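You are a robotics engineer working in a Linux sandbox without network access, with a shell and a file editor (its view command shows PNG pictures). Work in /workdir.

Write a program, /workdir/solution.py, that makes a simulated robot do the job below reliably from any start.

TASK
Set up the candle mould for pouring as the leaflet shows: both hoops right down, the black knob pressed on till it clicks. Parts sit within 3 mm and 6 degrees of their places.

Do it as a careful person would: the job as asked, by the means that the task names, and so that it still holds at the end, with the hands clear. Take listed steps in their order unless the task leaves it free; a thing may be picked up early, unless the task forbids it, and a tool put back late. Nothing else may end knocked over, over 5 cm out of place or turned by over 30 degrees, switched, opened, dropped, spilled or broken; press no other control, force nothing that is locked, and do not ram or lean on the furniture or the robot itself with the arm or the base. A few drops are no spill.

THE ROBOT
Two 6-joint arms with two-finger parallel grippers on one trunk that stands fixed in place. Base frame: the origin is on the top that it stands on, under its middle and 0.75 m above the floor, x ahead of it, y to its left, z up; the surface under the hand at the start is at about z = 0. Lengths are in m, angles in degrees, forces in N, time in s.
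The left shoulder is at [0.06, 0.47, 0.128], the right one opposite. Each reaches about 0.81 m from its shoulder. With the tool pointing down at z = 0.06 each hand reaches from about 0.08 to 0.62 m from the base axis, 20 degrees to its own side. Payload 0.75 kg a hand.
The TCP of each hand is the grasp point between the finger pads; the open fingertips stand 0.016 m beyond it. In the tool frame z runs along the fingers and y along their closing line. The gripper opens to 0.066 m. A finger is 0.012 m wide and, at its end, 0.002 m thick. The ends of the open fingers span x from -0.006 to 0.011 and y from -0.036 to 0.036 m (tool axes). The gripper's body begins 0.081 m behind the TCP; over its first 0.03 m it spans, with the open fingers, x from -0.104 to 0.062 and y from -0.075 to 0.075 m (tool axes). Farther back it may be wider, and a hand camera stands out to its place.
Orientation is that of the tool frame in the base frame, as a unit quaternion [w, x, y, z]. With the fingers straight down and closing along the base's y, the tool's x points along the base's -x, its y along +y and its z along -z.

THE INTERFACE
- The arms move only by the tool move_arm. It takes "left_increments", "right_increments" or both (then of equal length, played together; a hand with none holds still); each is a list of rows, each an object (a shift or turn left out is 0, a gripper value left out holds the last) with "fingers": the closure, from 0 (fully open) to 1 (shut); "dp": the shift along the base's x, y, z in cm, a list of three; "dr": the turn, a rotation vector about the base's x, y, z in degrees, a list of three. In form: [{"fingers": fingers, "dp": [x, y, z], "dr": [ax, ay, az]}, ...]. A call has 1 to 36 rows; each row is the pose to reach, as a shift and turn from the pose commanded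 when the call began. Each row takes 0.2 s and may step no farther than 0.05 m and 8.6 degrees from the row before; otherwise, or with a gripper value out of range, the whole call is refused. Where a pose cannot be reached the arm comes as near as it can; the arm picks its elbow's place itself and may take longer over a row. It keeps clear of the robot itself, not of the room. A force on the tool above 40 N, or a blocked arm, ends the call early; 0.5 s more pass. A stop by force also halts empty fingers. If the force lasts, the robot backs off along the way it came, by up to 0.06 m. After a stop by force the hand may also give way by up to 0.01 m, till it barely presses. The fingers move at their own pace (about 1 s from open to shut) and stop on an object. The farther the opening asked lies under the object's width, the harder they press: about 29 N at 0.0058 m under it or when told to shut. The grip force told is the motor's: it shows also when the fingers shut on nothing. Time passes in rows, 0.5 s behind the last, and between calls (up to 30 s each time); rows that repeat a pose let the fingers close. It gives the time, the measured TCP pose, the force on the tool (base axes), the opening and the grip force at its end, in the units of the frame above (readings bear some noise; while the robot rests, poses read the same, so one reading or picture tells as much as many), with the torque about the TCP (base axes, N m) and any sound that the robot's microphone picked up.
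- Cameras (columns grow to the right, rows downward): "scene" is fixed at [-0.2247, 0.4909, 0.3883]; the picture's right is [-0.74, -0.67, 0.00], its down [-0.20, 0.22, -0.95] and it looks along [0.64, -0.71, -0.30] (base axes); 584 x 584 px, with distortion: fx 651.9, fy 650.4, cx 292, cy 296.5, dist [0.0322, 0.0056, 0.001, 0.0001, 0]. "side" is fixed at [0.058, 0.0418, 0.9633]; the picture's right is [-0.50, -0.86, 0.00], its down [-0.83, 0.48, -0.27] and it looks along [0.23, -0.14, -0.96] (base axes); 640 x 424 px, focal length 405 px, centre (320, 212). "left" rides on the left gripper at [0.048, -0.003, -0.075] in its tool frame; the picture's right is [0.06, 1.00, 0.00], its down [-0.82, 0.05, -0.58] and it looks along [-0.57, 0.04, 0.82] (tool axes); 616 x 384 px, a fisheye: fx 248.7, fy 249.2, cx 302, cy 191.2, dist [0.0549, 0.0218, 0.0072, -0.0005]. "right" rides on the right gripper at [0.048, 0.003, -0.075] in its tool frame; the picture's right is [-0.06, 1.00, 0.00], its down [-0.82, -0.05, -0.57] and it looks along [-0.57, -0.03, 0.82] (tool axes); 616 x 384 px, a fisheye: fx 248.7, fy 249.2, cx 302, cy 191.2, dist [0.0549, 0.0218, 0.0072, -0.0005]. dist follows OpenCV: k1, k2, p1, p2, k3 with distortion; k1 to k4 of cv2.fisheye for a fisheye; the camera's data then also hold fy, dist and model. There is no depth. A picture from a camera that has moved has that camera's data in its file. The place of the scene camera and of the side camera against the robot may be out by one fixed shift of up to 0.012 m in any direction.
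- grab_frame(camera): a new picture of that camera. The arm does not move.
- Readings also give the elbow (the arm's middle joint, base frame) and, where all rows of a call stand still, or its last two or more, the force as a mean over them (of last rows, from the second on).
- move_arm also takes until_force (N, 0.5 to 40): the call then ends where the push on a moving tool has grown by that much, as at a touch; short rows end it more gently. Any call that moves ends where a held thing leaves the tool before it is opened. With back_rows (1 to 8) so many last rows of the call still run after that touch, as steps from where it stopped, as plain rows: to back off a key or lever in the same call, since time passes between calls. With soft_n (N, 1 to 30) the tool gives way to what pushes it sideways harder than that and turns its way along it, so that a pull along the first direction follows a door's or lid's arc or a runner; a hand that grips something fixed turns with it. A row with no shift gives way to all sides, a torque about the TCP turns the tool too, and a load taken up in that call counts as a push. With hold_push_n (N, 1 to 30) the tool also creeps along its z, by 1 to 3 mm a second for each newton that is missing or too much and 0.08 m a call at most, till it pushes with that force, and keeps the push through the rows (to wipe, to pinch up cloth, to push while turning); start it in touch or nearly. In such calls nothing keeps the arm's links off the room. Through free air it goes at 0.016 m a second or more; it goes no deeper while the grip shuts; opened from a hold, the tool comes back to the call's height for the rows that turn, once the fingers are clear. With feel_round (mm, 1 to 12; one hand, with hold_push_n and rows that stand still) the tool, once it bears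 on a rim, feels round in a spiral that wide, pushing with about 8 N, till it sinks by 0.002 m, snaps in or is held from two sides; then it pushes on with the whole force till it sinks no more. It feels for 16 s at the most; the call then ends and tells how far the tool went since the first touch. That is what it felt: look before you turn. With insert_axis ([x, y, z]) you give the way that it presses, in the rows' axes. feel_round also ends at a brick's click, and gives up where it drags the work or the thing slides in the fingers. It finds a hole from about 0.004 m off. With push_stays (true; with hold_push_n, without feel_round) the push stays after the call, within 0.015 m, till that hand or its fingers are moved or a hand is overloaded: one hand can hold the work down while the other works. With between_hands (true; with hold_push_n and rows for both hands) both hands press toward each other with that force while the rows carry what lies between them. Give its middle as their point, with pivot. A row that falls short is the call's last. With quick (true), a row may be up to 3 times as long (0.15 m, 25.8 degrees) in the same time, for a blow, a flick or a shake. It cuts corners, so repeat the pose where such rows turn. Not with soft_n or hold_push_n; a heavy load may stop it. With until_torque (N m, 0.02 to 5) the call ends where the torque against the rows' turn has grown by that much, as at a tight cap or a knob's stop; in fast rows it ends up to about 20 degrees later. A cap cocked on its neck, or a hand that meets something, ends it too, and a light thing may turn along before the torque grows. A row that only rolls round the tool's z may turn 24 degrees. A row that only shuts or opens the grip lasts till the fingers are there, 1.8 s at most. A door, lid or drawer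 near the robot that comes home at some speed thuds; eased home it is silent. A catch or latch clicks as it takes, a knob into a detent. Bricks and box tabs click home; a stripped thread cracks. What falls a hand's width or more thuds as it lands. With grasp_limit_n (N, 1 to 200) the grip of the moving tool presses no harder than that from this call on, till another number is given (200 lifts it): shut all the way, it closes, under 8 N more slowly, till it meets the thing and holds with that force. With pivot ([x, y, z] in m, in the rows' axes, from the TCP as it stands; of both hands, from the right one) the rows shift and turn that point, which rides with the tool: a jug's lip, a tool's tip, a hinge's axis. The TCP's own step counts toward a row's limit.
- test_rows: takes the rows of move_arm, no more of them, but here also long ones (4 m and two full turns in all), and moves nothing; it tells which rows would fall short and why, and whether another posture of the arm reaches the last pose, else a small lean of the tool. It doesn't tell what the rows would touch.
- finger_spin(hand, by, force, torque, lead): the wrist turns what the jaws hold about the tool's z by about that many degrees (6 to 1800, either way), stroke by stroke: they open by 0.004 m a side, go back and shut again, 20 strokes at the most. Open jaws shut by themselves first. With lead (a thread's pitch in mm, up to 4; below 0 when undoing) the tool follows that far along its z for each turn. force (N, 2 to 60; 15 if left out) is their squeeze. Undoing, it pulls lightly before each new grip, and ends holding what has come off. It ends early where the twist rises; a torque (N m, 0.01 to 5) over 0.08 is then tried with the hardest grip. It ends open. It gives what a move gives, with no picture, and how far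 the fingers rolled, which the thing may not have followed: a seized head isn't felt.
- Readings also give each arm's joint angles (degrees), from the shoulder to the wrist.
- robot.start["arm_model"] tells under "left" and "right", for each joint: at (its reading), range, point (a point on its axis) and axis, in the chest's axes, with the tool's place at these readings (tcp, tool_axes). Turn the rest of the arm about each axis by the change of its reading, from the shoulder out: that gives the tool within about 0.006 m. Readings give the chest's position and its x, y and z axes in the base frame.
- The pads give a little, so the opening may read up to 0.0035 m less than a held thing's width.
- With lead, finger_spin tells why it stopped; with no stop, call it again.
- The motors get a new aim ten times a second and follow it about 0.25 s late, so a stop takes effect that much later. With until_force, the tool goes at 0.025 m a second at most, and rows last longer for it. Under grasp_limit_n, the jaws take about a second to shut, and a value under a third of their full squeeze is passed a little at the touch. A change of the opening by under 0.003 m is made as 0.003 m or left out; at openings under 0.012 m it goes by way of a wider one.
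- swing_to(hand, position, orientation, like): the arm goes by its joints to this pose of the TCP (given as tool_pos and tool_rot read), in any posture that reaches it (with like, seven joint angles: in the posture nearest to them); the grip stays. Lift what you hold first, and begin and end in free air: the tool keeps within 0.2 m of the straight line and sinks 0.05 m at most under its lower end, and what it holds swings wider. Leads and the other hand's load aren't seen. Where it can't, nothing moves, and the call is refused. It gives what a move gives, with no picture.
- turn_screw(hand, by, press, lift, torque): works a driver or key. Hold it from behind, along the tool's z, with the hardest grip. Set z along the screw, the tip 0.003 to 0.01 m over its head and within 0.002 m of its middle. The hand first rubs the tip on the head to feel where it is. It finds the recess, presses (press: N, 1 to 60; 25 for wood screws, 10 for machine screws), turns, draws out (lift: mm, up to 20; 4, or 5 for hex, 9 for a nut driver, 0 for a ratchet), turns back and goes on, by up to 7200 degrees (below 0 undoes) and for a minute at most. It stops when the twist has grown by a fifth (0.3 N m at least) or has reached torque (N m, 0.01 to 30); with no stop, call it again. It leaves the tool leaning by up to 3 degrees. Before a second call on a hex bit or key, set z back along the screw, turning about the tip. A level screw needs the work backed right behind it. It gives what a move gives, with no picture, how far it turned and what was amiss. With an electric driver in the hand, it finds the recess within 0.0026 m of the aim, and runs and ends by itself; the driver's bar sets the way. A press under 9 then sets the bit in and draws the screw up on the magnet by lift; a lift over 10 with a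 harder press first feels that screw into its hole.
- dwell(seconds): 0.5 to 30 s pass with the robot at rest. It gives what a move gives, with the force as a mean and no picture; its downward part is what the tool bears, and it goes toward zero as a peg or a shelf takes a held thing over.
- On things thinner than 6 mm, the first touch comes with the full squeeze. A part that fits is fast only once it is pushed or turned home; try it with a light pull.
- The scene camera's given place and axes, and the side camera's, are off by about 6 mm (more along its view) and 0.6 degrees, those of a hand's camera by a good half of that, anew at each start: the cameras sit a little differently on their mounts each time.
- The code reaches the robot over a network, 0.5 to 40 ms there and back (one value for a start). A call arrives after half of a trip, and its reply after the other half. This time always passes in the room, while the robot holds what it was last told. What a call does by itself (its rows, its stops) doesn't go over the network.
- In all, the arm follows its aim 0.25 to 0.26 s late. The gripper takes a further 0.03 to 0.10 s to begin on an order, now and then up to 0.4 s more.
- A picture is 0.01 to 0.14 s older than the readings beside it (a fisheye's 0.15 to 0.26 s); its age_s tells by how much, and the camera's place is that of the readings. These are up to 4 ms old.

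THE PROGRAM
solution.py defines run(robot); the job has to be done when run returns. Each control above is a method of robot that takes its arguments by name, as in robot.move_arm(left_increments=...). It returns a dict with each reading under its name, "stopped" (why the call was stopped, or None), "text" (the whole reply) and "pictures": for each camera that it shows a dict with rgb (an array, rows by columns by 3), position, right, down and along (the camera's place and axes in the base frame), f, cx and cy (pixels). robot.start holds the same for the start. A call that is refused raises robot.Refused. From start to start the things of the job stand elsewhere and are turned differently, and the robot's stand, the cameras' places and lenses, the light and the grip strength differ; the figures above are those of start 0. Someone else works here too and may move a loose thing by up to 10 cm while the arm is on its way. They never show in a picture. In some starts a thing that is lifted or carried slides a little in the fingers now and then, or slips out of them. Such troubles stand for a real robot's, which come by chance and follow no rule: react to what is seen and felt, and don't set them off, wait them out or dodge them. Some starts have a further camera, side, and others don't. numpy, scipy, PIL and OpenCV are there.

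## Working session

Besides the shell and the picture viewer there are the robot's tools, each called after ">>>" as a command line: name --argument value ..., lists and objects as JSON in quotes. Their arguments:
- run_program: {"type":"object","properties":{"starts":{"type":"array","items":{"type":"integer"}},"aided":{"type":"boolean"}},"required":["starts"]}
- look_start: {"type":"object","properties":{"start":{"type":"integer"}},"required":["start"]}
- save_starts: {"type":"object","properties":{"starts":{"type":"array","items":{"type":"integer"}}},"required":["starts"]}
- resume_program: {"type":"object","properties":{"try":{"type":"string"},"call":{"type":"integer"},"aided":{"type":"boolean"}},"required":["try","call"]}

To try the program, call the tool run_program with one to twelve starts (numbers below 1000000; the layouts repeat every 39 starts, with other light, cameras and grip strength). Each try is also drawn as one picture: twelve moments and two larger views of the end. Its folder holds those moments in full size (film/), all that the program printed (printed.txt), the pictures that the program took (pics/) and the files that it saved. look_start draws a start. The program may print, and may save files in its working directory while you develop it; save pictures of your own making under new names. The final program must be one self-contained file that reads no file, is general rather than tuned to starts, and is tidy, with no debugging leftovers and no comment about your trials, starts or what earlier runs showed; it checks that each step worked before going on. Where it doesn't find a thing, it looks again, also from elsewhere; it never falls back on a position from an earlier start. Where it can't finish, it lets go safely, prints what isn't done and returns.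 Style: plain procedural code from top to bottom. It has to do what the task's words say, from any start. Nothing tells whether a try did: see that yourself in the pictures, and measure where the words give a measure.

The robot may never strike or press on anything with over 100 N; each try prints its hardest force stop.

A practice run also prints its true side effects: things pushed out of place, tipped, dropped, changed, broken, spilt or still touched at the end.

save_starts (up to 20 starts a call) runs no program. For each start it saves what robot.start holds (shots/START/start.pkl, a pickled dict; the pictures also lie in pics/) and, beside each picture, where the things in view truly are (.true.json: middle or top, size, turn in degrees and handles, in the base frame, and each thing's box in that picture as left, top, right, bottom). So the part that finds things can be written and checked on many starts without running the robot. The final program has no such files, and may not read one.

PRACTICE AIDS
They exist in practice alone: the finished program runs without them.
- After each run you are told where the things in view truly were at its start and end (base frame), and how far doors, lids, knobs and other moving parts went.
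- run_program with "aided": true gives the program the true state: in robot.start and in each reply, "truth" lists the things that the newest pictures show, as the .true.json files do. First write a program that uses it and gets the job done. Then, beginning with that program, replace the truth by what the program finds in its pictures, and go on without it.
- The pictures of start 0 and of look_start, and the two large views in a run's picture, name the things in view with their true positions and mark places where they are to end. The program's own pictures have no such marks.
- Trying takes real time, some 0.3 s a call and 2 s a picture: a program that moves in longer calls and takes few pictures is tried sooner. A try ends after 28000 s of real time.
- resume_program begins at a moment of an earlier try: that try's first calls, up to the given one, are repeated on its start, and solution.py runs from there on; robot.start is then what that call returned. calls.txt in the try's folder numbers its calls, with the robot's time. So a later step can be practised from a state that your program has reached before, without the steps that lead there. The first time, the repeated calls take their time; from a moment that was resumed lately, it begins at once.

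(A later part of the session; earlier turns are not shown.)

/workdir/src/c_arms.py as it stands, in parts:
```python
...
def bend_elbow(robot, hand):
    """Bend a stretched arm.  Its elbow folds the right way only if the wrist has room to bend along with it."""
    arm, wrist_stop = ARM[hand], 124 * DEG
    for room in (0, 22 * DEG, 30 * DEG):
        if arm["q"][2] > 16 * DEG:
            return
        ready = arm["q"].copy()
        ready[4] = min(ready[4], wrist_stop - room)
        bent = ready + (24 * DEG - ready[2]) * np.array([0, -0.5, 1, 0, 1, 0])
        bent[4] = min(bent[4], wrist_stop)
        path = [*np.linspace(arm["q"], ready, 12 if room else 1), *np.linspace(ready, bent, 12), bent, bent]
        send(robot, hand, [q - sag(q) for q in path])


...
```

```bash
cd /workdir; cat src/f_do.py src/x_run.py
```

```text
# ---------------------------------------------------------------- handling

def closure(opening):
    return float(np.clip(1 - opening / FULL_OPENING, 0, 1))


def set_fingers(robot, hand, opening):
    arm = ARM[hand]
    return send(robot, hand, [arm["q"] - sag(arm["q"]) + arm["bias"]] * (4 if opening else 7), closure(opening))


def retire(robot, hand):
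    """Take a hand out to its side by a clear way."""
    home = robot_pose(hand, *PARK[hand])
    if norm(tool_of(hand)["p"] - home["p"]) > 0.03:
        go(robot, hand, route(hand, home, ARM[hand]["opening"]))


def travel(robot, hand, goal, opening=None):
    """Take a hand to a pose by a clear way, with the other arm out of it."""
    retire(robot, "left" if hand == "right" else "right")
    poses = route(hand, goal, max(opening or 0, ARM[hand]["opening"]))
    go(robot, hand, poses, None if opening is None else closure(opening))


def settle(robot, hand, goal, point, tolerance, tries=5):
    """Nudge the tool until its point lies, sideways, within tolerance of where the goal pose has it."""
    for _ in range(tries):
        miss = world(goal, point) - world(tool_of(hand), point)
        if norm(miss[:2]) < tolerance and abs(miss[2]) < 1.5 * MM:
            break
        go(robot, hand, [goal], step=0.004)
    trace("settle", _, world(goal, point) - world(tool_of(hand), point))


def view(robot, hand, point, back, height, swing=0.0):
    travel(robot, hand, viewpoint(hand, point, back, height, swing), FULL_OPENING)
    return look(robot, hand)


def held_part(hand):
    return carried(tool_of(hand), ARM[hand]["holds"])


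def foot_height(hand):
    return held_part(hand)["p"][2] / MM


def gripping(hand, held):
    return max(1.2 * MM, held["width"] - 7 * MM) < ARM[hand]["opening"] < held["width"] + 4.5 * MM


def centred(held):
    """A held part as the shut fingers have it: midway between the pads, and flat against them."""
    axis, pinch = held["R"][:, 2], world(held, held["pinch"])
    level = turn(np.cross(axis, axis * [1, 0, 1]))
    return dict(held, R=level @ held["R"], p=pinch * [1, 0, 1] + level @ (held["p"] - pinch))


def check_held(robot, hand):
    """Measure how the part sits in the fingers; it may have slid or swung."""
    cam, held = look(robot, hand), ARM[hand]["holds"]
    if not gripping(hand, held):
        raise RuntimeError("it is no longer in the fingers")
    ARM[hand]["holds"] = relative(cam["tool"], fit_held(cam, held))
    trace("held", cam, carried(cam["tool"], ARM[hand]["holds"]), held)
    if norm(rotvec(ARM[hand]["holds"]["R"] @ held["R"].T)) > 8 * DEG:
        raise RuntimeError("it has swung in the fingers")
    return cam


def fit_held(cam, held):
    """Fit a held part to a picture.  It stays as it sat unless it has clearly moved between the pads."""
    tool = cam["tool"]
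    part, others, pad = carried(tool, held), surroundings(cam, held["name"]), world(tool, PAD)
    turns = lattice([0], span(12, 1.0), [0]) * DEG @ tool["R"].T
    shifts = lattice(span(7.2, 1.2), span(0.8, 0.8), span(10, 2.0)) * MM @ tool["R"].T
    cov = spread([1.5, 3, 2], [2, 0.7, 2], tool["R"], tool["R"])
    same, moved = refine([cam], part, others, cov, FINE, local(part, pad)), []
    swings = np.outer(span(40, 20), tool["R"][:, 1])
    if held["kind"] == "half":
        swings = np.outer(span(9, 9) if shows_yaw(held) else [0], part["R"][:, 2])
    for swing in turn(swings * DEG):
        guess = best_shift([cam], turned(part, swing, pad), others, pad, turns, shifts)
        moved.append(refine([cam], guess, others, cov, FINE, local(guess, pad)))
    best = max(moved, key=lambda part: part["support"] * part["fit"])
    return best if clearly_better(best, same) else same


def check_base(cam):
    """The base has a little play in its brackets: note where it is now."""
    cov = spread([0.01, 0.01, 0.3], [0.4, 0.4, 0.01])
    SCENE["base"] = refine([cam], SCENE["base"], [SCENE["board"]] + things(cam), cov, FINE)


def lose(name, why):
    LAST_SEEN[name] = middle(PARTS.pop(name)) * [1, 1, 0]
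    raise RuntimeError(why)


def check_loose(cam, name):
    """Note where a loose part is now, or give it up as lost if it isn't about where it was."""
    part = fit_loose([cam], PARTS[name], name)
    trace("fit", cam, part, PARTS[name])
    if part["fit"] < (0.22 if stands(part) else 0.13):
        lose(name, "it isn't where it was")
    PARTS[name] = part
    if face_down(part):
        other = fit_loose([cam], turned(part, turn(np.pi * part["R"][:, 0]), middle(part)), name)
        if clearly_better(other, part):
            PARTS[name] = other
            raise RuntimeError("it lies the other way round")


def in_sight(hand, tool, point):
    cam = dict(ARM[hand]["lens"], **carried(tool, ARM[hand]["mount"]))
    return in_view(cam, project(cam, point + 0.015 * np.vstack([np.eye(3), -np.eye(3)]))).all()


def search(robot, name, sought=0):
    """Look for a part: first round where it was last seen, then all over the board.  True if it was found.

    The more often it has been sought in vain, the less is asked of a find, and the views differ each time.
    """
    cams, near = [], LAST_SEEN.pop(name, None)
    if near is not None:
        hand = min(HANDS, key=lambda h: norm(near - ARM[h]["errors"][6:9]) + 0.1 * (h == "left"))
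        for back, swing in ((0.06, 0), (0.0, 50 * DEG), (0.0, -50 * DEG)):
            cams.append(view(robot, hand, near, back, 0.24, swing))
            if len(cams) > 1 and find_again(cams, name):
                return True
    for hand in HANDS:
        for pose in survey_poses(hand, SURVEY_SHIFTS[sought]):
            if clearance(pose, FULL_OPENING, obstacles()) > 0.015:
                travel(robot, hand, pose, FULL_OPENING)
                cams.append(look(robot, hand))
    return find_again(cams, name, 0.9 ** sought)


def grasp(robot, name):
    """Shut the fingers of the better hand on a part, checking its place on the way.  Gives that hand."""
    _, hand, held = take_plan(name, PARTS[name], obstacles(name), HANDS, 2)
    trace("take", name, _, hand, held)
    if hand is None:
        lose(name, "neither hand can get at it")
    if in_sight(hand, hover(PARTS[name], held), PARTS[name]["p"]):
        travel(robot, hand, hover(PARTS[name], held), held["opening"])
        check_loose(look(robot, hand), name)
    else:
        check_loose(view(robot, hand, PARTS[name]["p"], 0.05, 0.2), name)
        travel(robot, hand, hover(PARTS[name], held), held["opening"])
    go(robot, hand, [hover(PARTS[name], held), tool_for(PARTS[name], held)], step=0.012)
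    check_loose(look(robot, hand), name)
    settle(robot, hand, tool_for(PARTS[name], held), PAD, 1.0 * MM, 3)
    set_fingers(robot, hand, 0)
    trace("shut", hand, ARM[hand]["opening"])
    if not gripping(hand, held):
        lose(name, "the fingers missed it")
    part = relative(tool_of(hand), PARTS.pop(name))
    ARM[hand]["holds"] = centred(dict(held, name=name, p=part["p"], R=part["R"], taken_at=tool_of(hand)))
    return hand


def take(robot, name):
    hand = grasp(robot, name)
    go(robot, hand, [raised(tool_of(hand), 0.02)], step=0.012)


def let_go(robot, hand):
    part = held_part(hand)
    set_fingers(robot, hand, part["opening"])
    PARTS[part["name"]], ARM[hand]["holds"] = part, None
    withdraw(robot, hand)


def withdraw(robot, hand):
    """Draw the empty hand back along its fingers until nothing is near them."""
    tool, opening, cloud, goal = tool_of(hand), ARM[hand]["opening"], obstacles(), None
    tight = min(0.008, 0.5 * clearance(tool, opening, cloud))
    for back in np.arange(0.02, 0.15, 0.01):
        pose = backed(tool, back)
        if joints_to(hand, pose) is None or (back > 0.05 and clearance(pose, opening, cloud) < tight):
            break
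        goal = pose
        if clearance(pose, 0, cloud) > 0.016 and headroom(pose) > 0.03:
            break
    if goal:
        go(robot, hand, [goal], step=0.012)


def put_down(robot, hand, due):
    """Put the held part on the mat, where the right hand can take it well."""
    arm = ARM[hand]
    name, place = arm["holds"]["name"], rest_plan(hand, arm["holds"], due)

    def over_place(height):
        return raised(tool_for(landing(place, arm["holds"]), arm["holds"]), height)

    travel(robot, hand, over_place(0.02))
    check_held(robot, hand)
    settle(robot, hand, over_place(0.005), arm["holds"]["p"], 2 * MM, 2)
    go(robot, hand, [over_place(-0.002)], step=0.004, free=False)
    trace("foot", "put", held_part(hand))
    let_go(robot, hand)
    PARTS[name] = dict(place, name=name, p=np.r_[PARTS[name]["p"][:2], place["p"][2]])


def put_back(robot, hand):
    """Put the held part back where it was taken from."""
    goal = ARM[hand]["holds"]["taken_at"]
    travel(robot, hand, raised(goal, 0.02))
    go(robot, hand, [goal], step=0.004, free=False)
    let_go(robot, hand)


def over_base(hand, z, yaw, aside=(0, 0)):
    """The tool's pose that stands the held part over the base: its foot z mm high, and aside (mm) off the axis."""
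    p = SCENE["base"]["p"] * [1, 1, 0] + rz(yaw) @ np.r_[aside, z] * MM
    return tool_for(dict(p=p, R=rz(yaw)), ARM[hand]["holds"])


def dip(robot, hand, yaw, aside):
    """Dip the pin's spigot into its hole with the shoulder alone, so that no other joint jerks it aside."""
    arm, rim = ARM[hand], SEATS["pin"]["rim"]
    way = jacobian(chain(arm["q"] + arm["errors"][:6]), held_part(hand)["p"] - arm["errors"][6:9])[3:, 1]
    start = over_base(hand, rim, yaw, aside)
    settle(robot, hand, dict(start, p=start["p"] + 2.5 * MM * way / way[2]), arm["holds"]["p"], 0.45 * MM, 8)
    swing = (rim - 4 - foot_height(hand)) * MM / way[2]
    drive(robot, hand, [arm["q"] + [0, share * swing, 0, 0, 0, 0] for share in (0.4, 0.7, 1)], free=False)
    trace("foot", "dip", held_part(hand))
    return foot_height(hand) < rim - 1.7


def lower(robot, hand, name, yaw, aside):
    """Lower the held part by its stages.  False if it comes to rest too high."""
    seat = SEATS[name]
    if name != "pin":
        settle(robot, hand, over_base(hand, seat["rim"] + 2.5, yaw, aside), ARM[hand]["holds"]["p"], 0.6 * MM)
    elif not dip(robot, hand, yaw, aside):
        return False
    for z in seat["stages"]:
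        go(robot, hand, [over_base(hand, z, yaw, aside)], step=0.004, free=False)
        trace("foot", z, held_part(hand))
        if foot_height(hand) > max(z, seat["rest"]) + 3.4:
            return False
    return True


def clicked():
    return "snap" in SCENE["heard"] or "click" in SCENE["heard"]


def press_home(robot, hand, yaw):
    """Press the knob harder and harder until it clicks."""
    for z in (152, 148, 143, 137, 130):
        go(robot, hand, [over_base(hand, z, yaw)], step=0.003, free=False)
        trace("foot", z, held_part(hand))
        if clicked():
            break
    return clicked()


def leave_seated(robot, hand, name, yaw):
    """Let go of a seated part.  The pin leans as bar and knob are left, so they are first set over the axis."""
    if name in UNGUIDED:
        settle(robot, hand, over_base(hand, SEATS[name]["rest"] - 0.5, yaw), ARM[hand]["holds"]["p"], 0.7 * MM, 4)
    let_go(robot, hand)


def seat_part(robot, hand, name, yaw):
    """Bring the held part over the mould, line it up by sight and lower it; lift it and try again if it sticks.

    A half comes in from its own side.  Later tries aim at points round the measured axis.
    """
    seat, side = SEATS[name], np.array([KINDS[name] == "half", 0.0])
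    travel(robot, hand, over_base(hand, seat["clear"], yaw, 55 * side))
    check_base(check_held(robot, hand))
    if side.any() or seat["clear"] - seat["rim"] > 30:
        go(robot, hand, [over_base(hand, seat["clear"], yaw, 55 * side),
                         over_base(hand, seat["rim"] + 9, yaw, 8 * side)], step=0.01)
        check_base(check_held(robot, hand))
    for attempt in range(14):
        SCENE["heard"] = ""
        aside = 0.5 * side + 0.5 * np.sqrt(max(0, attempt - 1)) * rz(2.4 * attempt)[:2, 0]
        if lower(robot, hand, name, yaw, aside) and (name != "knob" or press_home(robot, hand, yaw)):
            leave_seated(robot, hand, name, yaw)
            return
        go(robot, hand, [over_base(hand, seat["rim"] + 7, yaw, 1.5 * side)], step=0.006, free=False)
        check_base(check_held(robot, hand))
    raise RuntimeError("it won't go down")


def yaw_of(part):
    return np.arctan2(part["R"][1, 0], part["R"][0, 0])


def yaw_for(part):
    """The yaw nearest to its own that a part may have on the mould."""
    allowed = np.array(SEATS[part["name"]].get("yaws", [yaw_of(part) / DEG])) * DEG
    return allowed[np.abs(wrap(allowed - yaw_of(part))).argmin()]


def in_place(name, yaw=0.0):
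    p = SCENE["base"]["p"] * [1, 1, 0] + SEATS[name]["rest"] * MM * UP
    return dict(body(SHAPES[KINDS[name]], p, rz(yaw)), kind=KINDS[name], name=name)


def fit_seated(cams, place):
    """Fit a part on the mould.  It is in its place unless it is clearly higher, aside or askew."""
    seat, others = SEATS[place["name"]], surroundings(None, place["name"])
    play = 12 if place["name"] in UNGUIDED else 0
    tilt, spin = dict(pin=(6, 0), half=(6, 30), bar=(0, 15), knob=(6, 0)).get(place["kind"], (21, 0))
    shifts = lattice(span(play, 1), span(play, 1), np.arange(-2, seat["rim"] - seat["rest"] + 6)) * MM
    turns = lattice(span(tilt, 3), span(tilt, 3), span(spin, 3)) * DEG
    yaws = range(-60, 91, 30) if place["kind"] == "bar" else [0]
    guesses = [dict(place, R=rz(yaw * DEG) @ place["R"]) for yaw in yaws]
    guesses += [best_shift(cams, part, others, part["p"], np.zeros((1, 3)), shifts) for part in guesses]
    guesses = [best_shift(cams, part, others, part["p"], turns, np.outer(span(4, 1), UP) * MM) for part in guesses]
    cov = spread([2, 2, 4], [0.6 + play / 8, 0.6 + play / 8, 3])
    there, *moved = (refine(cams, part, others, cov, FINE) for part in [place] + guesses)
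    best = max(moved, key=lambda part: part["support"] * part["fit"])
    return best if clearly_better(best, there) else there


def judge(robot, name):
    """Look at the mould from two sides and note where the part has come to rest.  True if that is its place."""
    place, height = in_place(name, yaw_for(PARTS[name])), 0.16 if SEATS[name]["rest"] < 100 else 0.21
    cams = [view(robot, "right", place["p"], 0.09, height, swing * DEG) for swing in (-35, 35)]
    least_fit = 0.36 if PARTS[name].get("guessed") else 0.25
    PARTS[name] = part = fit_seated(cams, place)
    trace("judge", cams[-1], part, place)
    if part["fit"] < least_fit:
        lose(name, "it isn't on the mould")
    error, (aside, askew) = relative(place, part), (2, 3.5) if name in UNGUIDED else (3, 4.5)
    if norm(error["p"][:2]) > aside * MM or abs(error["p"][2]) > 2.5 * MM or norm(rotvec(error["R"])) > askew * DEG:
        return False
    PARTS[name] = place
    return name != "knob" or clicked()


def ease_down(robot, name):
    """Grip a part that sits too high or askew on the mould, straighten it and press it down.  True if it went."""
    hand = grasp(robot, name)
    yaw, rest = yaw_for(held_part(hand)), SEATS[name]["rest"]
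    for z in (foot_height(hand) + 2, rest - 5):
        go(robot, hand, [over_base(hand, z, yaw)], step=0.004, free=False)
    trace("foot", "ease", held_part(hand))
    down = press_home(robot, hand, yaw) if name == "knob" else foot_height(hand) < rest + 2.5
    leave_seated(robot, hand, name, yaw)
    return down


def bar_is_down():
    capped = "knob" in PARTS and on_mould(PARTS["knob"])
    return capped or PARTS["bar"]["p"][2] < (SEATS["bar"]["rest"] + 2.5) * MM


def square_bar(robot):
    """Pinch a wing of the bar, which is down but askew, and bring it round to its place.  True if it came along."""
    place, cloud = in_place("bar", yaw_for(PARTS["bar"])), obstacles("bar")
    bar = dict(in_place("bar", yaw_of(PARTS["bar"])), p=np.r_[PARTS["bar"]["p"][:2], place["p"][2]])
    wings = [grip("bar", yaw, 0, (x, 0, 9), 12, 14, 0) for yaw in (0, 180) for x in (-26, 26)]
    cost, held = cheapest((handling_cost("right", bar, held, cloud) + handling_cost("right", place, held, cloud), held)
                          for held in wings)
    if cost == np.inf:
        raise RuntimeError("its wings are out of reach")
    travel(robot, "right", hover(bar, held), held["opening"])
    look(robot, "right")
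    go(robot, "right", [hover(bar, held), tool_for(bar, held)], step=0.012)
    settle(robot, "right", tool_for(bar, held), PAD, 1.0 * MM, 3)
    set_fingers(robot, "right", 0)
    trace("shut", "right", ARM["right"]["opening"])
    pinched = gripping("right", held)
    if pinched:
        go(robot, "right", [tool_for(place, held)], step=0.004, free=False)
        settle(robot, "right", tool_for(place, held), held["p"], 0.7 * MM, 4)
        PARTS["bar"] = place
    set_fingers(robot, "right", held["opening"])
    withdraw(robot, "right")
    return pinched


def recover(robot):
    """After a mishap: give up a part that has left the fingers, lift one that hasn't, and draw an empty hand back."""
    for hand, arm in ARM.items():
        if arm["holds"]:
            heed(robot.dwell(seconds=1.5))
            part = held_part(hand)
            at_mould = norm(part["p"][:2]) < 0.02
            if not gripping(hand, part):
                LAST_SEEN[part["name"]], arm["holds"] = middle(part) * [1, 1, 0], None
                if at_mould:
                    PARTS[part["name"]] = dict(part, p=part["p"] * UP, R=rz(yaw_for(part)), guessed=True)
            elif at_mould and lowest_point(part) < SEATS[part["name"]]["clear"] * MM - 0.005:
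                rise = SEATS[part["name"]]["clear"] * MM - lowest_point(part)
                go(robot, hand, [raised(tool_of(hand), rise)], step=0.01, free=False)
        if not arm["holds"] and tool_of(hand)["p"][2] < 0.2:
            set_fingers(robot, hand, min(FULL_OPENING, arm["opening"] + 0.006))
            withdraw(robot, hand)


def install(robot, name):
    """Get one part into its place, whatever state it is in.  True once it is seen there, or felt there thrice."""
    felt, sought, troubled = 0, 0, False
    for _ in range(24):
        trace("mark", name)
        try:
            if troubled:
                troubled = False
                recover(robot)
            hand = next((hand for hand in HANDS if ARM[hand]["holds"]), None)
            if hand:
                held = ARM[hand]["holds"]
                cost, yaw = seat_plan(hand, held["name"], held, obstacles())
                if held["name"] != name or cost > DETOUR[held["kind"]]:
                    put_down(robot, hand, name)
                else:
                    seat_part(robot, hand, name, yaw)
            elif name not in PARTS:
                if not search(robot, name, sought):
                    if sought == 2:
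                        raise LookupError("it is nowhere to be seen")
                    print(f"{name}: it isn't on the board; it may have fallen onto the mould")
                    PARTS[name], sought = dict(in_place(name), guessed=True), sought + 1
            elif not on_mould(PARTS[name]):
                take(robot, first_to_take(name))
            elif judge(robot, name) or felt == 3:
                return True
            elif name == "bar" and bar_is_down():
                felt += square_bar(robot)
            else:
                felt += ease_down(robot, name)
        except RuntimeError as trouble:
            print(f"{name}: {trouble}")
            troubled = True
    return False


def find_parts(robot, cams):
    """Find all the parts before a hand goes down among them.  One that doesn't show is sought again in its turn."""
    for name in reversed(KINDS):
        find(cams, name)
    for name in KINDS:
        if name not in PARTS:
            try:
                search(robot, name, 1)
            except RuntimeError as trouble:
                print(f"{name}: {trouble}")


def stand_clear(robot):
    """Put back what is still held and take both hands away."""
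    for attempt in range(4):
        try:
            if attempt:
                recover(robot)
            for hand in sorted(HANDS, key=lambda hand: not ARM[hand]["holds"]):
                if ARM[hand]["holds"]:
                    put_back(robot, hand)
                retire(robot, hand)
            return
        except RuntimeError as trouble:
            print(f"clearing up: {trouble}")


def run(robot):
    """Install the parts in the leaflet's order.  The bar may turn as the knob goes on, so it is seen to once more."""
    wake(robot)
    todo = [*KINDS, "bar"]
    try:
        find_parts(robot, get_bearings(robot))
        while todo and install(robot, todo[0]):
            todo.pop(0)
    except Exception as trouble:
        print(f"{todo[0]}: {trouble}")
    stand_clear(robot)
    print("Not done: " + ", ".join(dict.fromkeys(todo)) if todo else "The mould is set up.")
```

```bash
cd /workdir; sed -i 's/if arm\["q"\]\[2\] > 16 \* DEG:/if arm["q"][2] > 15 * DEG:/' src/c_arms.py; ./final.sh; python3 dev/unused.py; awk 'length>120' solution.py; grep -n "trace(\|open(\|truth\|pickle" solution.py; python3 -c "import solution"; sed -n 300,560p solution.py; cat src/d_find.py
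```

```text
unused globals {'run'}
lattice UNDEFINED {'axes'}
obstacles UNDEFINED {'without'}
714:    doubt = np.sqrt(np.trace(cov[:3, :3])) / DEG
    excess = np.minimum(g - r, 1.5 * (g - b)) / (g + 15)
    usual = np.median(excess[excess > 0.1]) if (excess > 0.1).sum() > 500 else 0.2
    return np.clip((excess / usual - 0.2) / 0.6, 0, 1).astype(np.float32)


def own_fingers(cam):
    return [carried(cam, finger) for finger in cam["fingers"]]


def select(edges, keep):
    return {key: value[keep] for key, value in edges.items()}


def face_down(b):
    """Whether a body is a half that lies on its cut faces.  Then its flanks mirror the ground and don't show."""
    return b.get("kind") == "half" and b["R"][2, 0] > 0.8


def seen_edges(cam, b, others, spacing=3.0):
    """The points of a body's edges that this camera sees, with the tones expected on both sides."""
    X, T = outline(b, cam["p"], spacing / cam["focal"][0])
    scene = [b] + others + own_fingers(cam)
    sight = world(b, X) - cam["p"]
    flank = face_down(b) & ((X[:, 0] < 8 * MM) | (np.abs(T[:, 2]) > 0.5))
    keep = np.flatnonzero(in_view(cam, project(cam, world(b, X))) & ~flank)
    distance = norm(sight[keep])
    keep = keep[cast(scene, cam["p"], sight[keep] / distance[:, None])[0] > distance - 0.3 * MM]
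    X, T = X[keep], T[keep]
    uv = project(cam, world(b, X))
    along = project(cam, world(b, X + 1e-5 * T)) - uv
    across = along[:, ::-1] * [-1, 1] / (norm(along)[:, None] + 1e-12)
    tone = cast(scene, cam["p"], rays_of(cam, np.vstack([uv - across, uv + across])))[1].reshape(2, -1).T
    to_green = (tone[:, 1] == "green").astype(float) - (tone[:, 0] == "green")
    return select(dict(X=X, uv=uv, across=across, tone=tone, to_green=to_green), (tone != "finger").all(1))


def colour_steps(cam, edges, reach):
    """The three strongest colour steps across each edge point: their offsets (px) and strengths."""
    s = np.arange(-reach - 1, reach + 1.01, 0.5)
    n = edges["across"]
    line = edges["uv"][:, None] + s[None, :, None] * n[:, None]
    profile = np.mean([sample(cam["img"], line + k * n[:, None, ::-1] * [1, -1]) for k in (-1, 0, 1)], 0)
    step = norm(profile[:, 2:] - profile[:, :-2])
    a, b, c = step[:, :-2], step[:, 1:-1], step[:, 2:]
    peak = np.where((b >= a) & (b > c), b, 0)
    i, k = np.arange(len(n))[:, None], np.argsort(-peak, axis=1)[:, :3]
    offset = s[2:-2][k] + 0.25 * (a - c)[i, k] / np.minimum((a - 2 * b + c)[i, k], -1e-6)
    return np.where(peak[i, k] > 0, offset, 99), peak[i, k] / (3 + 0.04 * profile.mean((1, 2))[:, None])


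def green_steps(cam, edges, reach):
    """As colour_steps, but only steps onto the mat count, and only the expected way round."""
    s = np.arange(-reach - 2, reach + 2.01)
    profile = sample(cam["green"], edges["uv"][:, None] + s[None, :, None] * edges["across"][:, None])
    step = (profile[:, 2:] - profile[:, :-2]) * edges["to_green"][:, None]
    a, b, c = step[:, :-2], step[:, 1:-1], step[:, 2:]
    peak = np.where((b >= a) & (b > c) & (b > 0.2), b, 0)
    k = np.argsort(-peak, axis=1)[:, :3]
    strength = np.take_along_axis(peak, k, 1)
    return np.where(strength > 0, s[2:-2][k], 99), 4 * strength


def match(moved, offset, strength, scale):
    """Pair each edge point with its likeliest step: the distance left and a weight."""
    left = moved[:, None] - offset
    weight = np.minimum(strength / 2, 1) ** 2 / (1 + (left / scale) ** 2) ** 2
    i, k = np.arange(len(left)), weight.argmax(1)
    return left[i, k], weight[i, k]


WIDE = [(green_steps, 40, 16)] * 2
COARSE = [(green_steps, 20, 8), (green_steps, 12, 4), (green_steps, 6, 2)]
NEAR = [(colour_steps, 8, 3)]
FINE = [(colour_steps, 4, 1.5), (colour_steps, 3, 0.8), (colour_steps, 2, 0.8)]


def spread(turns, shifts, turn_axes=np.eye(3), shift_axes=np.eye(3)):
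    """A pose's covariance from its spread about (degrees) and along (mm) three axes."""
    axes = block_diag(turn_axes, shift_axes)
    return axes @ np.diag(np.r_[np.ones(3) * turns * DEG, np.ones(3) * shifts * MM] ** 2) @ axes.T


def refine(cams, b, others, cov, stages, pivot=np.zeros(3), prior=None):
    """Fit a body's pose to the edges in the pictures; cov is the prior's, about the body's point pivot."""
    b, prior, info = dict(b), prior or b, np.linalg.inv(cov)
    for finder, reach, scale in stages:
        found = []
        for cam in cams:
            edges = seen_edges(cam, b, others)
            if finder is green_steps:
                edges = select(edges, edges["to_green"] != 0)
            if len(edges["uv"]):
                found.append((cam, edges, *finder(cam, edges, reach)))
        for _ in range(4):
            centre = world(b, pivot)
            H, weights = info.copy(), np.zeros(0)
            g = info @ np.r_[rotvec(b["R"] @ prior["R"].T), centre - world(prior, pivot)]
            for cam, edges, offset, strength in found:
                W = world(b, edges["X"])
                uv = project(cam, W)
                D = np.stack([((project(cam, W + 1e-5 * a) - uv) * edges["across"]).sum(1) for a in np.eye(3)], 1)
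                J = 1e5 * np.c_[np.cross(W - centre, D), D] / max(scale, 1)
                left, weight = match(((uv - edges["uv"]) * edges["across"]).sum(1), offset, strength, scale)
                H += J.T @ (J * weight[:, None])
                g += J.T @ (weight * left) / max(scale, 1)
                weights = np.r_[weights, weight]
            step = -np.linalg.solve(H, g)
            b["R"] = turn(step[:3]) @ b["R"]
            b["p"] = centre + step[3:] - b["R"] @ pivot
    return dict(b, cov=np.linalg.inv(H), support=weights.sum(), fit=weights.sum() / (len(weights) + 5))


def grain(cam):
    """At each pixel, the direction of the colour step (as a doubled angle), of length 1 where it is clear."""
    if "grain" not in cam:
        img = blur(cam["img"], 0.7)
        gy, gx = np.gradient(img, axis=(0, 1))
        field = np.dstack([(gx * gx - gy * gy).sum(2), 2 * (gx * gy).sum(2)])
        field /= (norm(field) + (2 + 0.02 * img.mean(2)) ** 2)[..., None]
        cam["grain"] = blur(field, 0.6)
    return cam["grain"]


def lattice(*axes):
    return np.stack(np.meshgrid(*axes, indexing="ij"), -1).reshape(-1, len(axes))


def span(reach, step):
    return np.arange(-int(reach / step), int(reach / step) + 1) * step


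def best_shift(cams, b, others, pivot, turns, shifts):
    """The body, turned about a point and shifted in that one of these ways which lays it best on the edges."""
    score = np.zeros((len(turns), len(shifts)))
    for cam in cams:
        edges = seen_edges(cam, b, others, 5.0)
        nx, ny = edges["across"].T
        for i, R in enumerate(turn(turns)):
            uv = project(cam, (world(b, edges["X"]) - pivot) @ R.T + pivot + shifts[:, None])
            score[i] += (sample(grain(cam), uv) * np.c_[nx * nx - ny * ny, 2 * nx * ny]).sum((1, 2))
    i, k = np.unravel_index(score.argmax(), score.shape)
    return turned(b, turn(turns[i]), pivot, shifts[k])


def finger_points(opening, count):
    """Points on both fingers' edges, and the edges' directions; the far ones show only when well open."""
    edges = FINGER_EDGES[:count] * MM
    X = np.vstack([A + np.outer(np.linspace(0.08, 0.92, int(norm(B - A) / (1.2 * MM))), B - A) for A, B in edges])
    T = np.vstack([np.tile(B - A, (int(norm(B - A) / (1.2 * MM)), 1)) for A, B in edges])
    X = X + [0, opening / 2, 0]
    return np.vstack([X, X * [1, -1, 1]]), np.vstack([T, T * [1, -1, 1]])


def fit_mount(cams, mount):
    """Where the camera truly sits on its hand, from the open fingers' edges: its offset and covariance."""
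    def pixels(X, x):
        return project(dict(cams[0], R=turn(x[:3]) @ mount["R"], p=mount["p"] + x[3:]), X)

    def edges_at(count, x):
        X, T = finger_points(np.mean([cam["opening"] for cam in cams]), count)
        along = pixels(X + 1e-4 * T, x) - pixels(X, x)
        return dict(X=X, uv=pixels(X, x), across=along[:, ::-1] * [-1, 1] / norm(along)[:, None])

    dark = blur(np.mean([np.log(cam["img"].max(2) + 10) for cam in cams], 0), 2.0)
    edges = edges_at(3, np.zeros(6))
    outward = edges["across"] * np.repeat([3, -3], len(edges["X"]) // 2)[:, None]
    steps = np.arange(-10, 10.1, 1.25) * MM
    shifts = np.stack(np.meshgrid(steps, steps, steps), -1).reshape(-1, 1, 3)
    uv = pixels(edges["X"] - shifts, np.zeros(6))
    contrast = np.clip(sample(dark, uv + outward) - sample(dark, uv - outward), -0.6, 0.6)
    x = np.r_[0, 0, 0, shifts[(contrast * in_view(cams[0], uv)).sum(1).argmax(), 0]]
    info = np.linalg.inv(spread(0.3, 4))
    for reach, scale in [(6, 2.5)] * 3 + [(4, 1.3)] * 3 + [(3, 0.8)] * 3:
        edges = edges_at(len(FINGER_EDGES), x)
        J = 1e6 * np.array([((pixels(edges["X"], x + 1e-6 * a) - edges["uv"]) * edges["across"]).sum(1)
                            for a in np.eye(6)]).T
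        H, g = info.copy(), info @ x
        for cam in cams:
            left, weight = match(np.zeros(len(J)), *colour_steps(cam, edges, reach), scale)
            weight = weight * in_view(cam, edges["uv"]) / len(cams)
            H += J.T @ (J * weight[:, None])
            g += J.T @ (weight * left)
        x = x - np.linalg.solve(H, g)
    return x, np.linalg.inv(H)


def best_turn(cam, b, pivot):
    """The body, turned about a point by up to 8 degrees so that its outline best matches the mat's."""
    edges = seen_edges(cam, b, [], 5.0)
    edges = select(edges, edges["to_green"] != 0)
    W = world(b, edges["X"])
    moves = np.stack([1e4 * (project(cam, W + 1e-4 * np.cross(a, W - pivot)) - edges["uv"]) for a in np.eye(3)])
    angles = np.arange(-8, 8.1, 0.8) * DEG
    turns = np.stack(np.meshgrid(angles, angles, angles), -1).reshape(-1, 3)
    uv = edges["uv"] + np.tensordot(turns, moves, 1)
    green, side = blur(cam["green"], 2.0), 3 * edges["across"] * edges["to_green"][:, None]
    return turned(b, turn(turns[(sample(green, uv + side) - sample(green, uv - side)).sum(1).argmax()]), pivot)


def plan_view(cam, image, grid, z):
    """The image as it falls on a level plane, and where that plane is in sight."""
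    uv = project(cam, np.dstack([grid, np.full(grid.shape[:2], z)]))
    return sample(image, uv), in_view(cam, uv) & (sample(free_of_fingers(cam), uv) > 0.99)


def free_of_fingers(cam):
    if "free" not in cam:
        height, width = cam["green"].shape
        uv = np.stack(np.meshgrid(np.arange(0.0, width, 4), np.arange(0.0, height, 4)), -1) + 1.5
        free = np.isinf(cast(own_fingers(cam), cam["p"], rays_of(cam, uv).reshape(-1, 3))[0])
        free = cv2.erode(free.reshape(uv.shape[:2]).astype(np.float32), np.ones((3, 3)))
        cam["free"] = cv2.resize(free, (width, height))
    return cam["free"]


def ground_grid(centre, half_x, half_y, step):
    xs, ys = np.arange(-half_x, half_x, step), np.arange(-half_y, half_y, step)
    return np.stack(np.meshgrid(centre[0] + xs, centre[1] + ys, indexing="ij"), -1)


def spot_base(cam):
    """The likeliest place of the base, a square that is not green with mat all round it, and its score."""
    grid = ground_grid(cam["p"], 0.35, 0.4, 4 * MM)
    green, seen = plan_view(cam, cam["green"], grid, 18 * MM)
    value = ((2 * green - 1) * seen).astype(np.float32)
    inner, gap, outer = (cv2.boxFilter(value, -1, (n, n), normalize=False) for n in (25, 31, 41))
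    score = (outer - gap) / (41 ** 2 - 31 ** 2) - inner / 25 ** 2
    best = np.unravel_index(score.argmax(), score.shape)
    return grid[best], score[best]


# ---------------------------------------------------------------- the arms

HANDS = ("left", "right")
SHOULDER = {"left": np.array([0.06, 0.47, 0.128]), "right": np.array([0.06, -0.47, 0.128])}
JOINT_SIGN = {"left": np.array([-1, 1, 1, -1, 1, -1]), "right": np.ones(6)}
UPPER_ARM, FOREARM, WRIST_TO_TCP = np.array([0.05955, 0, 0.3]), 0.3, 0.1997
WRIST_TO_TOOL = np.array([[0, 0, 1.0], [0, 1, 0], [-1, 0, 0]])
LOWEST, HIGHEST = np.array([-120, -95, 18, -165, 8, -168]) * DEG, np.array([120, 66, 172, 165, 122, 168]) * DEG
FULL_OPENING = 0.066
TRUNK_GAP = 0.08

ARM = {hand: {} for hand in HANDS}
SCENE = {}
PARTS = {}
LAST_SEEN = {}


def chain(q):
    """The tool's pose seen from the shoulder, with each joint's axis and a point on it."""
    waist = rz(q[0])
    upper = waist @ ry(q[1])
    fore = upper @ ry(q[2] - np.pi / 2)
    rolled = fore @ rx(q[3])
    hand = rolled @ ry(q[4]) @ rx(q[5])
    elbow = upper @ UPPER_ARM
    wrist = elbow + FOREARM * fore[:, 0]
    return dict(p=wrist + WRIST_TO_TCP * hand[:, 0], R=hand @ WRIST_TO_TOOL,
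                axes=np.array([UP, waist[:, 1], waist[:, 1], fore[:, 0], rolled[:, 1], hand[:, 0]]),
                points=np.array([0 * UP, 0 * UP, elbow, wrist, wrist, wrist]))

# ---------------------------------------------------------------- finding the parts

KINDS = {"pin": "pin", "first half": "half", "second half": "half", "large hoop": "red", "small hoop": "blue",
         "collar": "collar", "bar": "bar", "knob": "knob"}
MAT_COLOUR = np.array([0.92, 1.12, 0.96])
CELL = 1.5 * MM

# Round parts seen from above: inner and outer radius and height (mm).  And the leans at which a fallen part may lie.
RINGS = dict(red=(23, 29, 12), blue=(21, 27, 12), collar=(21, 29, 24), knob=(0, 9, 13), pin=(5, 15, 15))
LEANS = dict(pin=[96, 80, 64], half=[90, -90], red=[90], blue=[90], collar=[84], bar=[], knob=[90])


def ramp(value, low, high):
    return np.clip((value - low) / (high - low), 0, 1).astype(np.float32)


def likeness(cam, kind):
    """How much each pixel looks like a part of this kind, with the mat as the standard of colour."""
    if "looks" not in cam:
        mat = cam["img"][cam["green"] > 0.9]
        img = cam["img"] * MAT_COLOUR / (np.median(mat, axis=0) if len(mat) > 500 else 110 * MAT_COLOUR)
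        r, g, b = img.transpose(2, 0, 1) + 0.02
        light, tint = img.mean(2).astype(np.float32), np.ptp(img, axis=2) / (img.max(2) + 0.05)
        grey = ramp(tint, 0.3, 0.15)
        ridge = cv2.morphologyEx(b.astype(np.float32), cv2.MORPH_TOPHAT, np.ones((13, 13))) / (b + 0.1)
        cam["looks"] = dict(red=ramp(1 - np.maximum(g, b) / r, 0.3, 0.45),
                            blue=ramp(np.minimum(1 - r / b, 2 * (1 - g / b)), 0.2, 0.4),
                            collar=grey * ramp(light, 0.9, 1.4),
                            bar=ramp(1 - b / g, 0.3, 0.5) * ramp(g / r, 0.55, 0.68) * ramp(g / r, 1.05, 0.95),
                            knob=ramp(light, 0.85, 0.6) * (1 - cam["green"]),
                            half=ramp(tint, 0.35, 0.2) * ramp(ridge, 0.05, 0.2),
                            pin=grey * (1 - cam["green"]) * ramp(light, 0.6, 0.9))
    return cam["looks"][kind]


def on_mat(spots, margin):
    low, high = np.array([MAT_X, MAT_Y]).T * MM
    return ((spots > low - margin) & (spots < high + margin)).all(-1)


def ground(spots):
    return MAT * on_mat(spots, 3 * MM)


def middle(part):
    return world(part, part["solids"][0]["mid"])


def stands(part):
    return part["R"][2, 2] > 0.9


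def on_mould(part):
    return stands(part) and norm((part["p"] - SCENE["base"]["p"])[:2]) < 8 * MM


def resting(kind, lean):
    """A part that rests at the origin, its axis leaning toward x by so many degrees."""
    part = dict(body(SHAPES[kind], R=ry(lean * DEG)), kind=kind)
    return dict(part, p=-np.r_[middle(part)[:2], surface_points(part)[:, 2].min()])


def stencil(part):
    """Weights for what a resting part covers from above, less a margin round it, and the height of that outline."""
    kind, reach = part["kind"], 43.5 * MM if stands(part) else 96 * MM
    x, y = np.meshgrid(span(reach, CELL) / MM, span(reach, CELL) / MM, indexing="ij")
    r = np.hypot(x, y)
    if not stands(part):
        rays = np.dstack([x * MM, y * MM, -10 + 0 * x]).reshape(-1, 3)
        top = (10 - 10 * cast([part], 10 * UP, rays / norm(rays)[:, None])[0] / norm(rays)).reshape(x.shape) / MM
        inside = (top > 0) & ((top < 45) | (kind != "pin"))
        beside, off = (cv2.distanceTransform(np.uint8(~mask), cv2.DIST_L2, 3) * CELL / MM for mask in (inside, top > 0))
        edge = inside & (cv2.erode(np.uint8(inside), np.ones((3, 3))) == 0)
        around, z = (off > 4) & (beside < 11), top[edge].mean()
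    elif kind == "bar":
        inside, around, z = (abs(x) < 32) & (abs(y) < 5), (abs(x) < 42) & (abs(y) > 11) & (abs(y) < 17), 8
    elif kind == "half":
        inside, z = (abs(r - 19.5) < 1.6) & (x > 0), 100
        around = ((abs(abs(r - 19.5) - 5.5) < 1.5) & (x > 0)) | ((abs(r - 19.5) < 1.6) & (x < -3))
    else:
        low, high, z = RINGS[kind]
        inside, around = (r >= low) & (r < high), ((r > high + 5) & (r < high + 11)) | (r < low - 10)
    return (inside / inside.sum() - around / around.sum()).astype(np.float32), z * MM


def candidates(cams, model, floor):
    """The places and yaws on a floor where the pictures best agree with a resting part's stencil."""
    kind, (weights, height) = model["kind"], stencil(model)
    grid = ground_grid((-0.03, 0), 0.32, 0.51, CELL)
    total, seen = 0, 0
    for cam in cams:
        looks = likeness(cam, "pin" if kind == "half" and not stands(model) else kind)
        plan, sight = plan_view(cam, looks, grid, floor + height)
        weight = sight * ramp(norm(grid - cam["p"][:2]) / cam["p"][2], 1.5, 0.5)
        total, seen = total + plan * weight, seen + weight
    merged = (total / (seen + 0.1)).astype(np.float32)
    best, yaws = np.full(merged.shape, -1.0), np.zeros(merged.shape)
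    for yaw in [0] if kind in RINGS and stands(model) else range(0, 360, 12 if stands(model) else 6):
        spin = cv2.getRotationMatrix2D((len(weights) // 2,) * 2, yaw, 1)
        score = cv2.filter2D(merged, -1, cv2.warpAffine(weights, spin, weights.shape))
        best, yaws = np.maximum(best, score), np.where(score > best, yaw * DEG, yaws)
    best *= {MAT: on_mat(grid, 0.02) & (np.abs(grid).max(2) > 0.058),
             BASE_TOP: np.abs(grid).max(2) < 0.07,
             0: ~on_mat(grid, -0.01) & (grid[..., 0] < 0.22)}[floor]
    found = []
    for _ in range(5 if stands(model) else 2):
        cell = np.unravel_index(best.argmax(), best.shape)
        for flip in [0] if stands(model) or kind == "pin" else [0, np.pi]:
            found.append((best[cell], carried(dict(p=np.r_[grid[cell], floor], R=rz(yaws[cell] + flip)), model)))
        best[norm(grid - grid[cell]) < (0.025 if stands(model) else 0.05)] = -1
    return found


def surroundings(cam=None, without=None):
    return [SCENE["board"], SCENE["base"]] + things(cam, without)


def watching(cams, point, count=3):
    """The pictures that show a point best: near it, and clear of the fingers."""
    def merit(cam):
        uv = project(cam, point + 0.02 * np.array([(1, 0, 0), (-1, 0, 0), (0, 1, 0), (0, -1, 0), (0, 0, 0)]))
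        return (in_view(cam, uv) * sample(free_of_fingers(cam), uv)).mean() / norm(point - cam["p"]) ** 2
    return [cam for cam in sorted(cams, key=merit, reverse=True)[:count] if merit(cam) > 0]


def clearly_better(part, other):
    return part["support"] > 1.12 * other["support"] and part["fit"] > 1.12 * other["fit"]


def support_of(part):
    """The point of a loose part whose height is surest, in its own axes."""
    return 13 * MM * UP if part["kind"] == "pin" else local(part, middle(part))


def fit_loose(cams, part, name=None):
    """Fit a loose part to the pictures.  It stays as it rests unless it clearly leans on something."""
    cams, others = watching(cams, middle(part)), surroundings(None, name)
    spin = 10 if part["kind"] in ("half", "bar") else 0.01
    tilt, lift = (0.05, 0.2) if len(cams) > 1 else (0.3, 1.0)
    if part["kind"] == "bar":
        tilts, lift = [6, 6], 4
    else:
        tilts = [tilt, tilt] if part["R"][2, 2] > 0.999 else [3, 0.7]
    covs = spread([*tilts, spin], [3, 3, lift], part["R"]), spread([5, 5, spin], 3, part["R"])
    level, free = (refine(cams, part, others, cov, NEAR + FINE, support_of(part)) for cov in covs)
    return free if clearly_better(free, level) else level


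def settled(half):
    """A lying half as it comes to rest where it is; across the mat's edge, that is aslant."""
    centre, tips = world(half, np.array([13, 0, 46]) * MM), turn(lattice(span(12, 1.5), span(12, 1.5), [0]) * DEG)
    points = (surface_points(half) - centre) @ tips.transpose(0, 2, 1) + centre
    lifts = (ground(points[..., :2]) - points[..., 2]).max(1)
    return turned(half, tips[lifts.argmin()], centre, lifts.min() * UP)


def fit_fallen(cams, part):
    """Fit a lying part, which may be some way off its stencil.  A pin may be propped up and a half may have rolled."""
    side, rise = part["R"][:, 1], np.arcsin(part["R"][2, 2]) / DEG
    dips = [angle for angle in span(9, 1.5) if rise - angle > -7] if part["kind"] == "pin" else [0]
    rolls = span(24, 24) if part["kind"] == "half" and part["R"][2, 0] < 0 else [0]
    if part["kind"] == "half" and not on_mat(middle(part)[:2], -0.05):
        part = settled(part)
    turns = lattice(span(6, 1.5), dips, span(8, 8) if len(rolls) > 1 else [0]) * DEG @ [UP, side, part["R"][:, 2]]
    shifts = lattice(span(6, 2), span(4, 1)) * MM @ [np.cross(side, UP), side]
    cams, pivot = watching(cams, middle(part)), world(part, support_of(part))
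    guesses = [dict(part, R=part["R"] @ rz(roll * DEG)) for roll in rolls]
    fits = [fit_loose(cams, best_shift(cams, guess, surroundings(), pivot, turns, shifts)) for guess in guesses]
    return max(fits, key=lambda fit: fit["support"] * fit["fit"])


def sureness(part, floor):
    """Over 1 for a sure find: by its colour, by how well its edges match, and by how many of them show.

    A lying half may mirror what is beside it, so that its edges hardly show; but nothing else has its colour and size.
    """
    plenty = dict(pin=200, half=200, bar=100, knob=40).get(part["kind"], 150)
    evidence = part["score"] * part["fit"] * min(1, part["support"] / plenty)
    by_colour = min(part["score"] / 0.6, part["fit"] / 0.2) if part["kind"] == "half" and not stands(part) else 0
    return max(by_colour, min(part["fit"] / 0.28, evidence / (0.125 if floor else 0.18)))


def likelier(part, other):
    """Of two readings of one thing the one with more edges matched is likelier; of two things, the closer match."""
    if norm(middle(part) - middle(other)) < 0.03 and not face_down(part) and not face_down(other):
        return part["support"] * part["fit"] > other["support"] * other["fit"]
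    return part["score"] * part["fit"] ** 2 > other["score"] * other["fit"] ** 2


def neighbours(name):
    """The loose parts near a part, nearest first."""
    gaps = {other: norm(middle(part) - middle(PARTS[name])) for other, part in PARTS.items() if not on_mould(part)}
    return [other for other in sorted(gaps, key=gaps.get) if other != name and gaps[other] < 0.14]


def known(guess):
    """Whether a candidate is where another part is known to be."""
    return any(norm((middle(guess) - middle(other))[:2]) < (0.008 if on_mould(other) else 0.02) for other in things())


def find(cams, name, least=1.0):
    """Search the pictures for a part, standing or fallen, on the mat, the base or the table.  True if found."""
    PARTS.pop(name, None)
    kind, found = KINDS[name], None
    for floor, lean in lattice([MAT, BASE_TOP, 0], [0] + LEANS[kind]):
        if found and on_mat(middle(found)[:2], 0) and (floor == 0 or (stands(found) and found["fit"] > 0.5)):
            break
        for score, guess in candidates(cams, resting(kind, lean), floor):
            if score > 0.17 and not known(guess):
                part = dict(fit_fallen(cams, guess) if lean else fit_loose(cams, guess), name=name, score=score)
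                trace("candidate", name, score, part, floor, lean)
                if sureness(part, floor) > least and (not found or likelier(part, found)):
                    found = part
    if found:
        PARTS[name] = found
    return found is not None


def find_again(cams, name, least=1.0):
    """Search for a lost part.  Whatever moved it may have moved its neighbours too, so these are checked as well."""
    if not find(cams, name, least):
        return False
    for other in neighbours(name):
        was, PARTS[other] = PARTS[other], fit_loose(cams, PARTS[other], other)
        if PARTS[other]["fit"] < 0.28 and not find(cams, other):
            PARTS[other] = was
    return True
```

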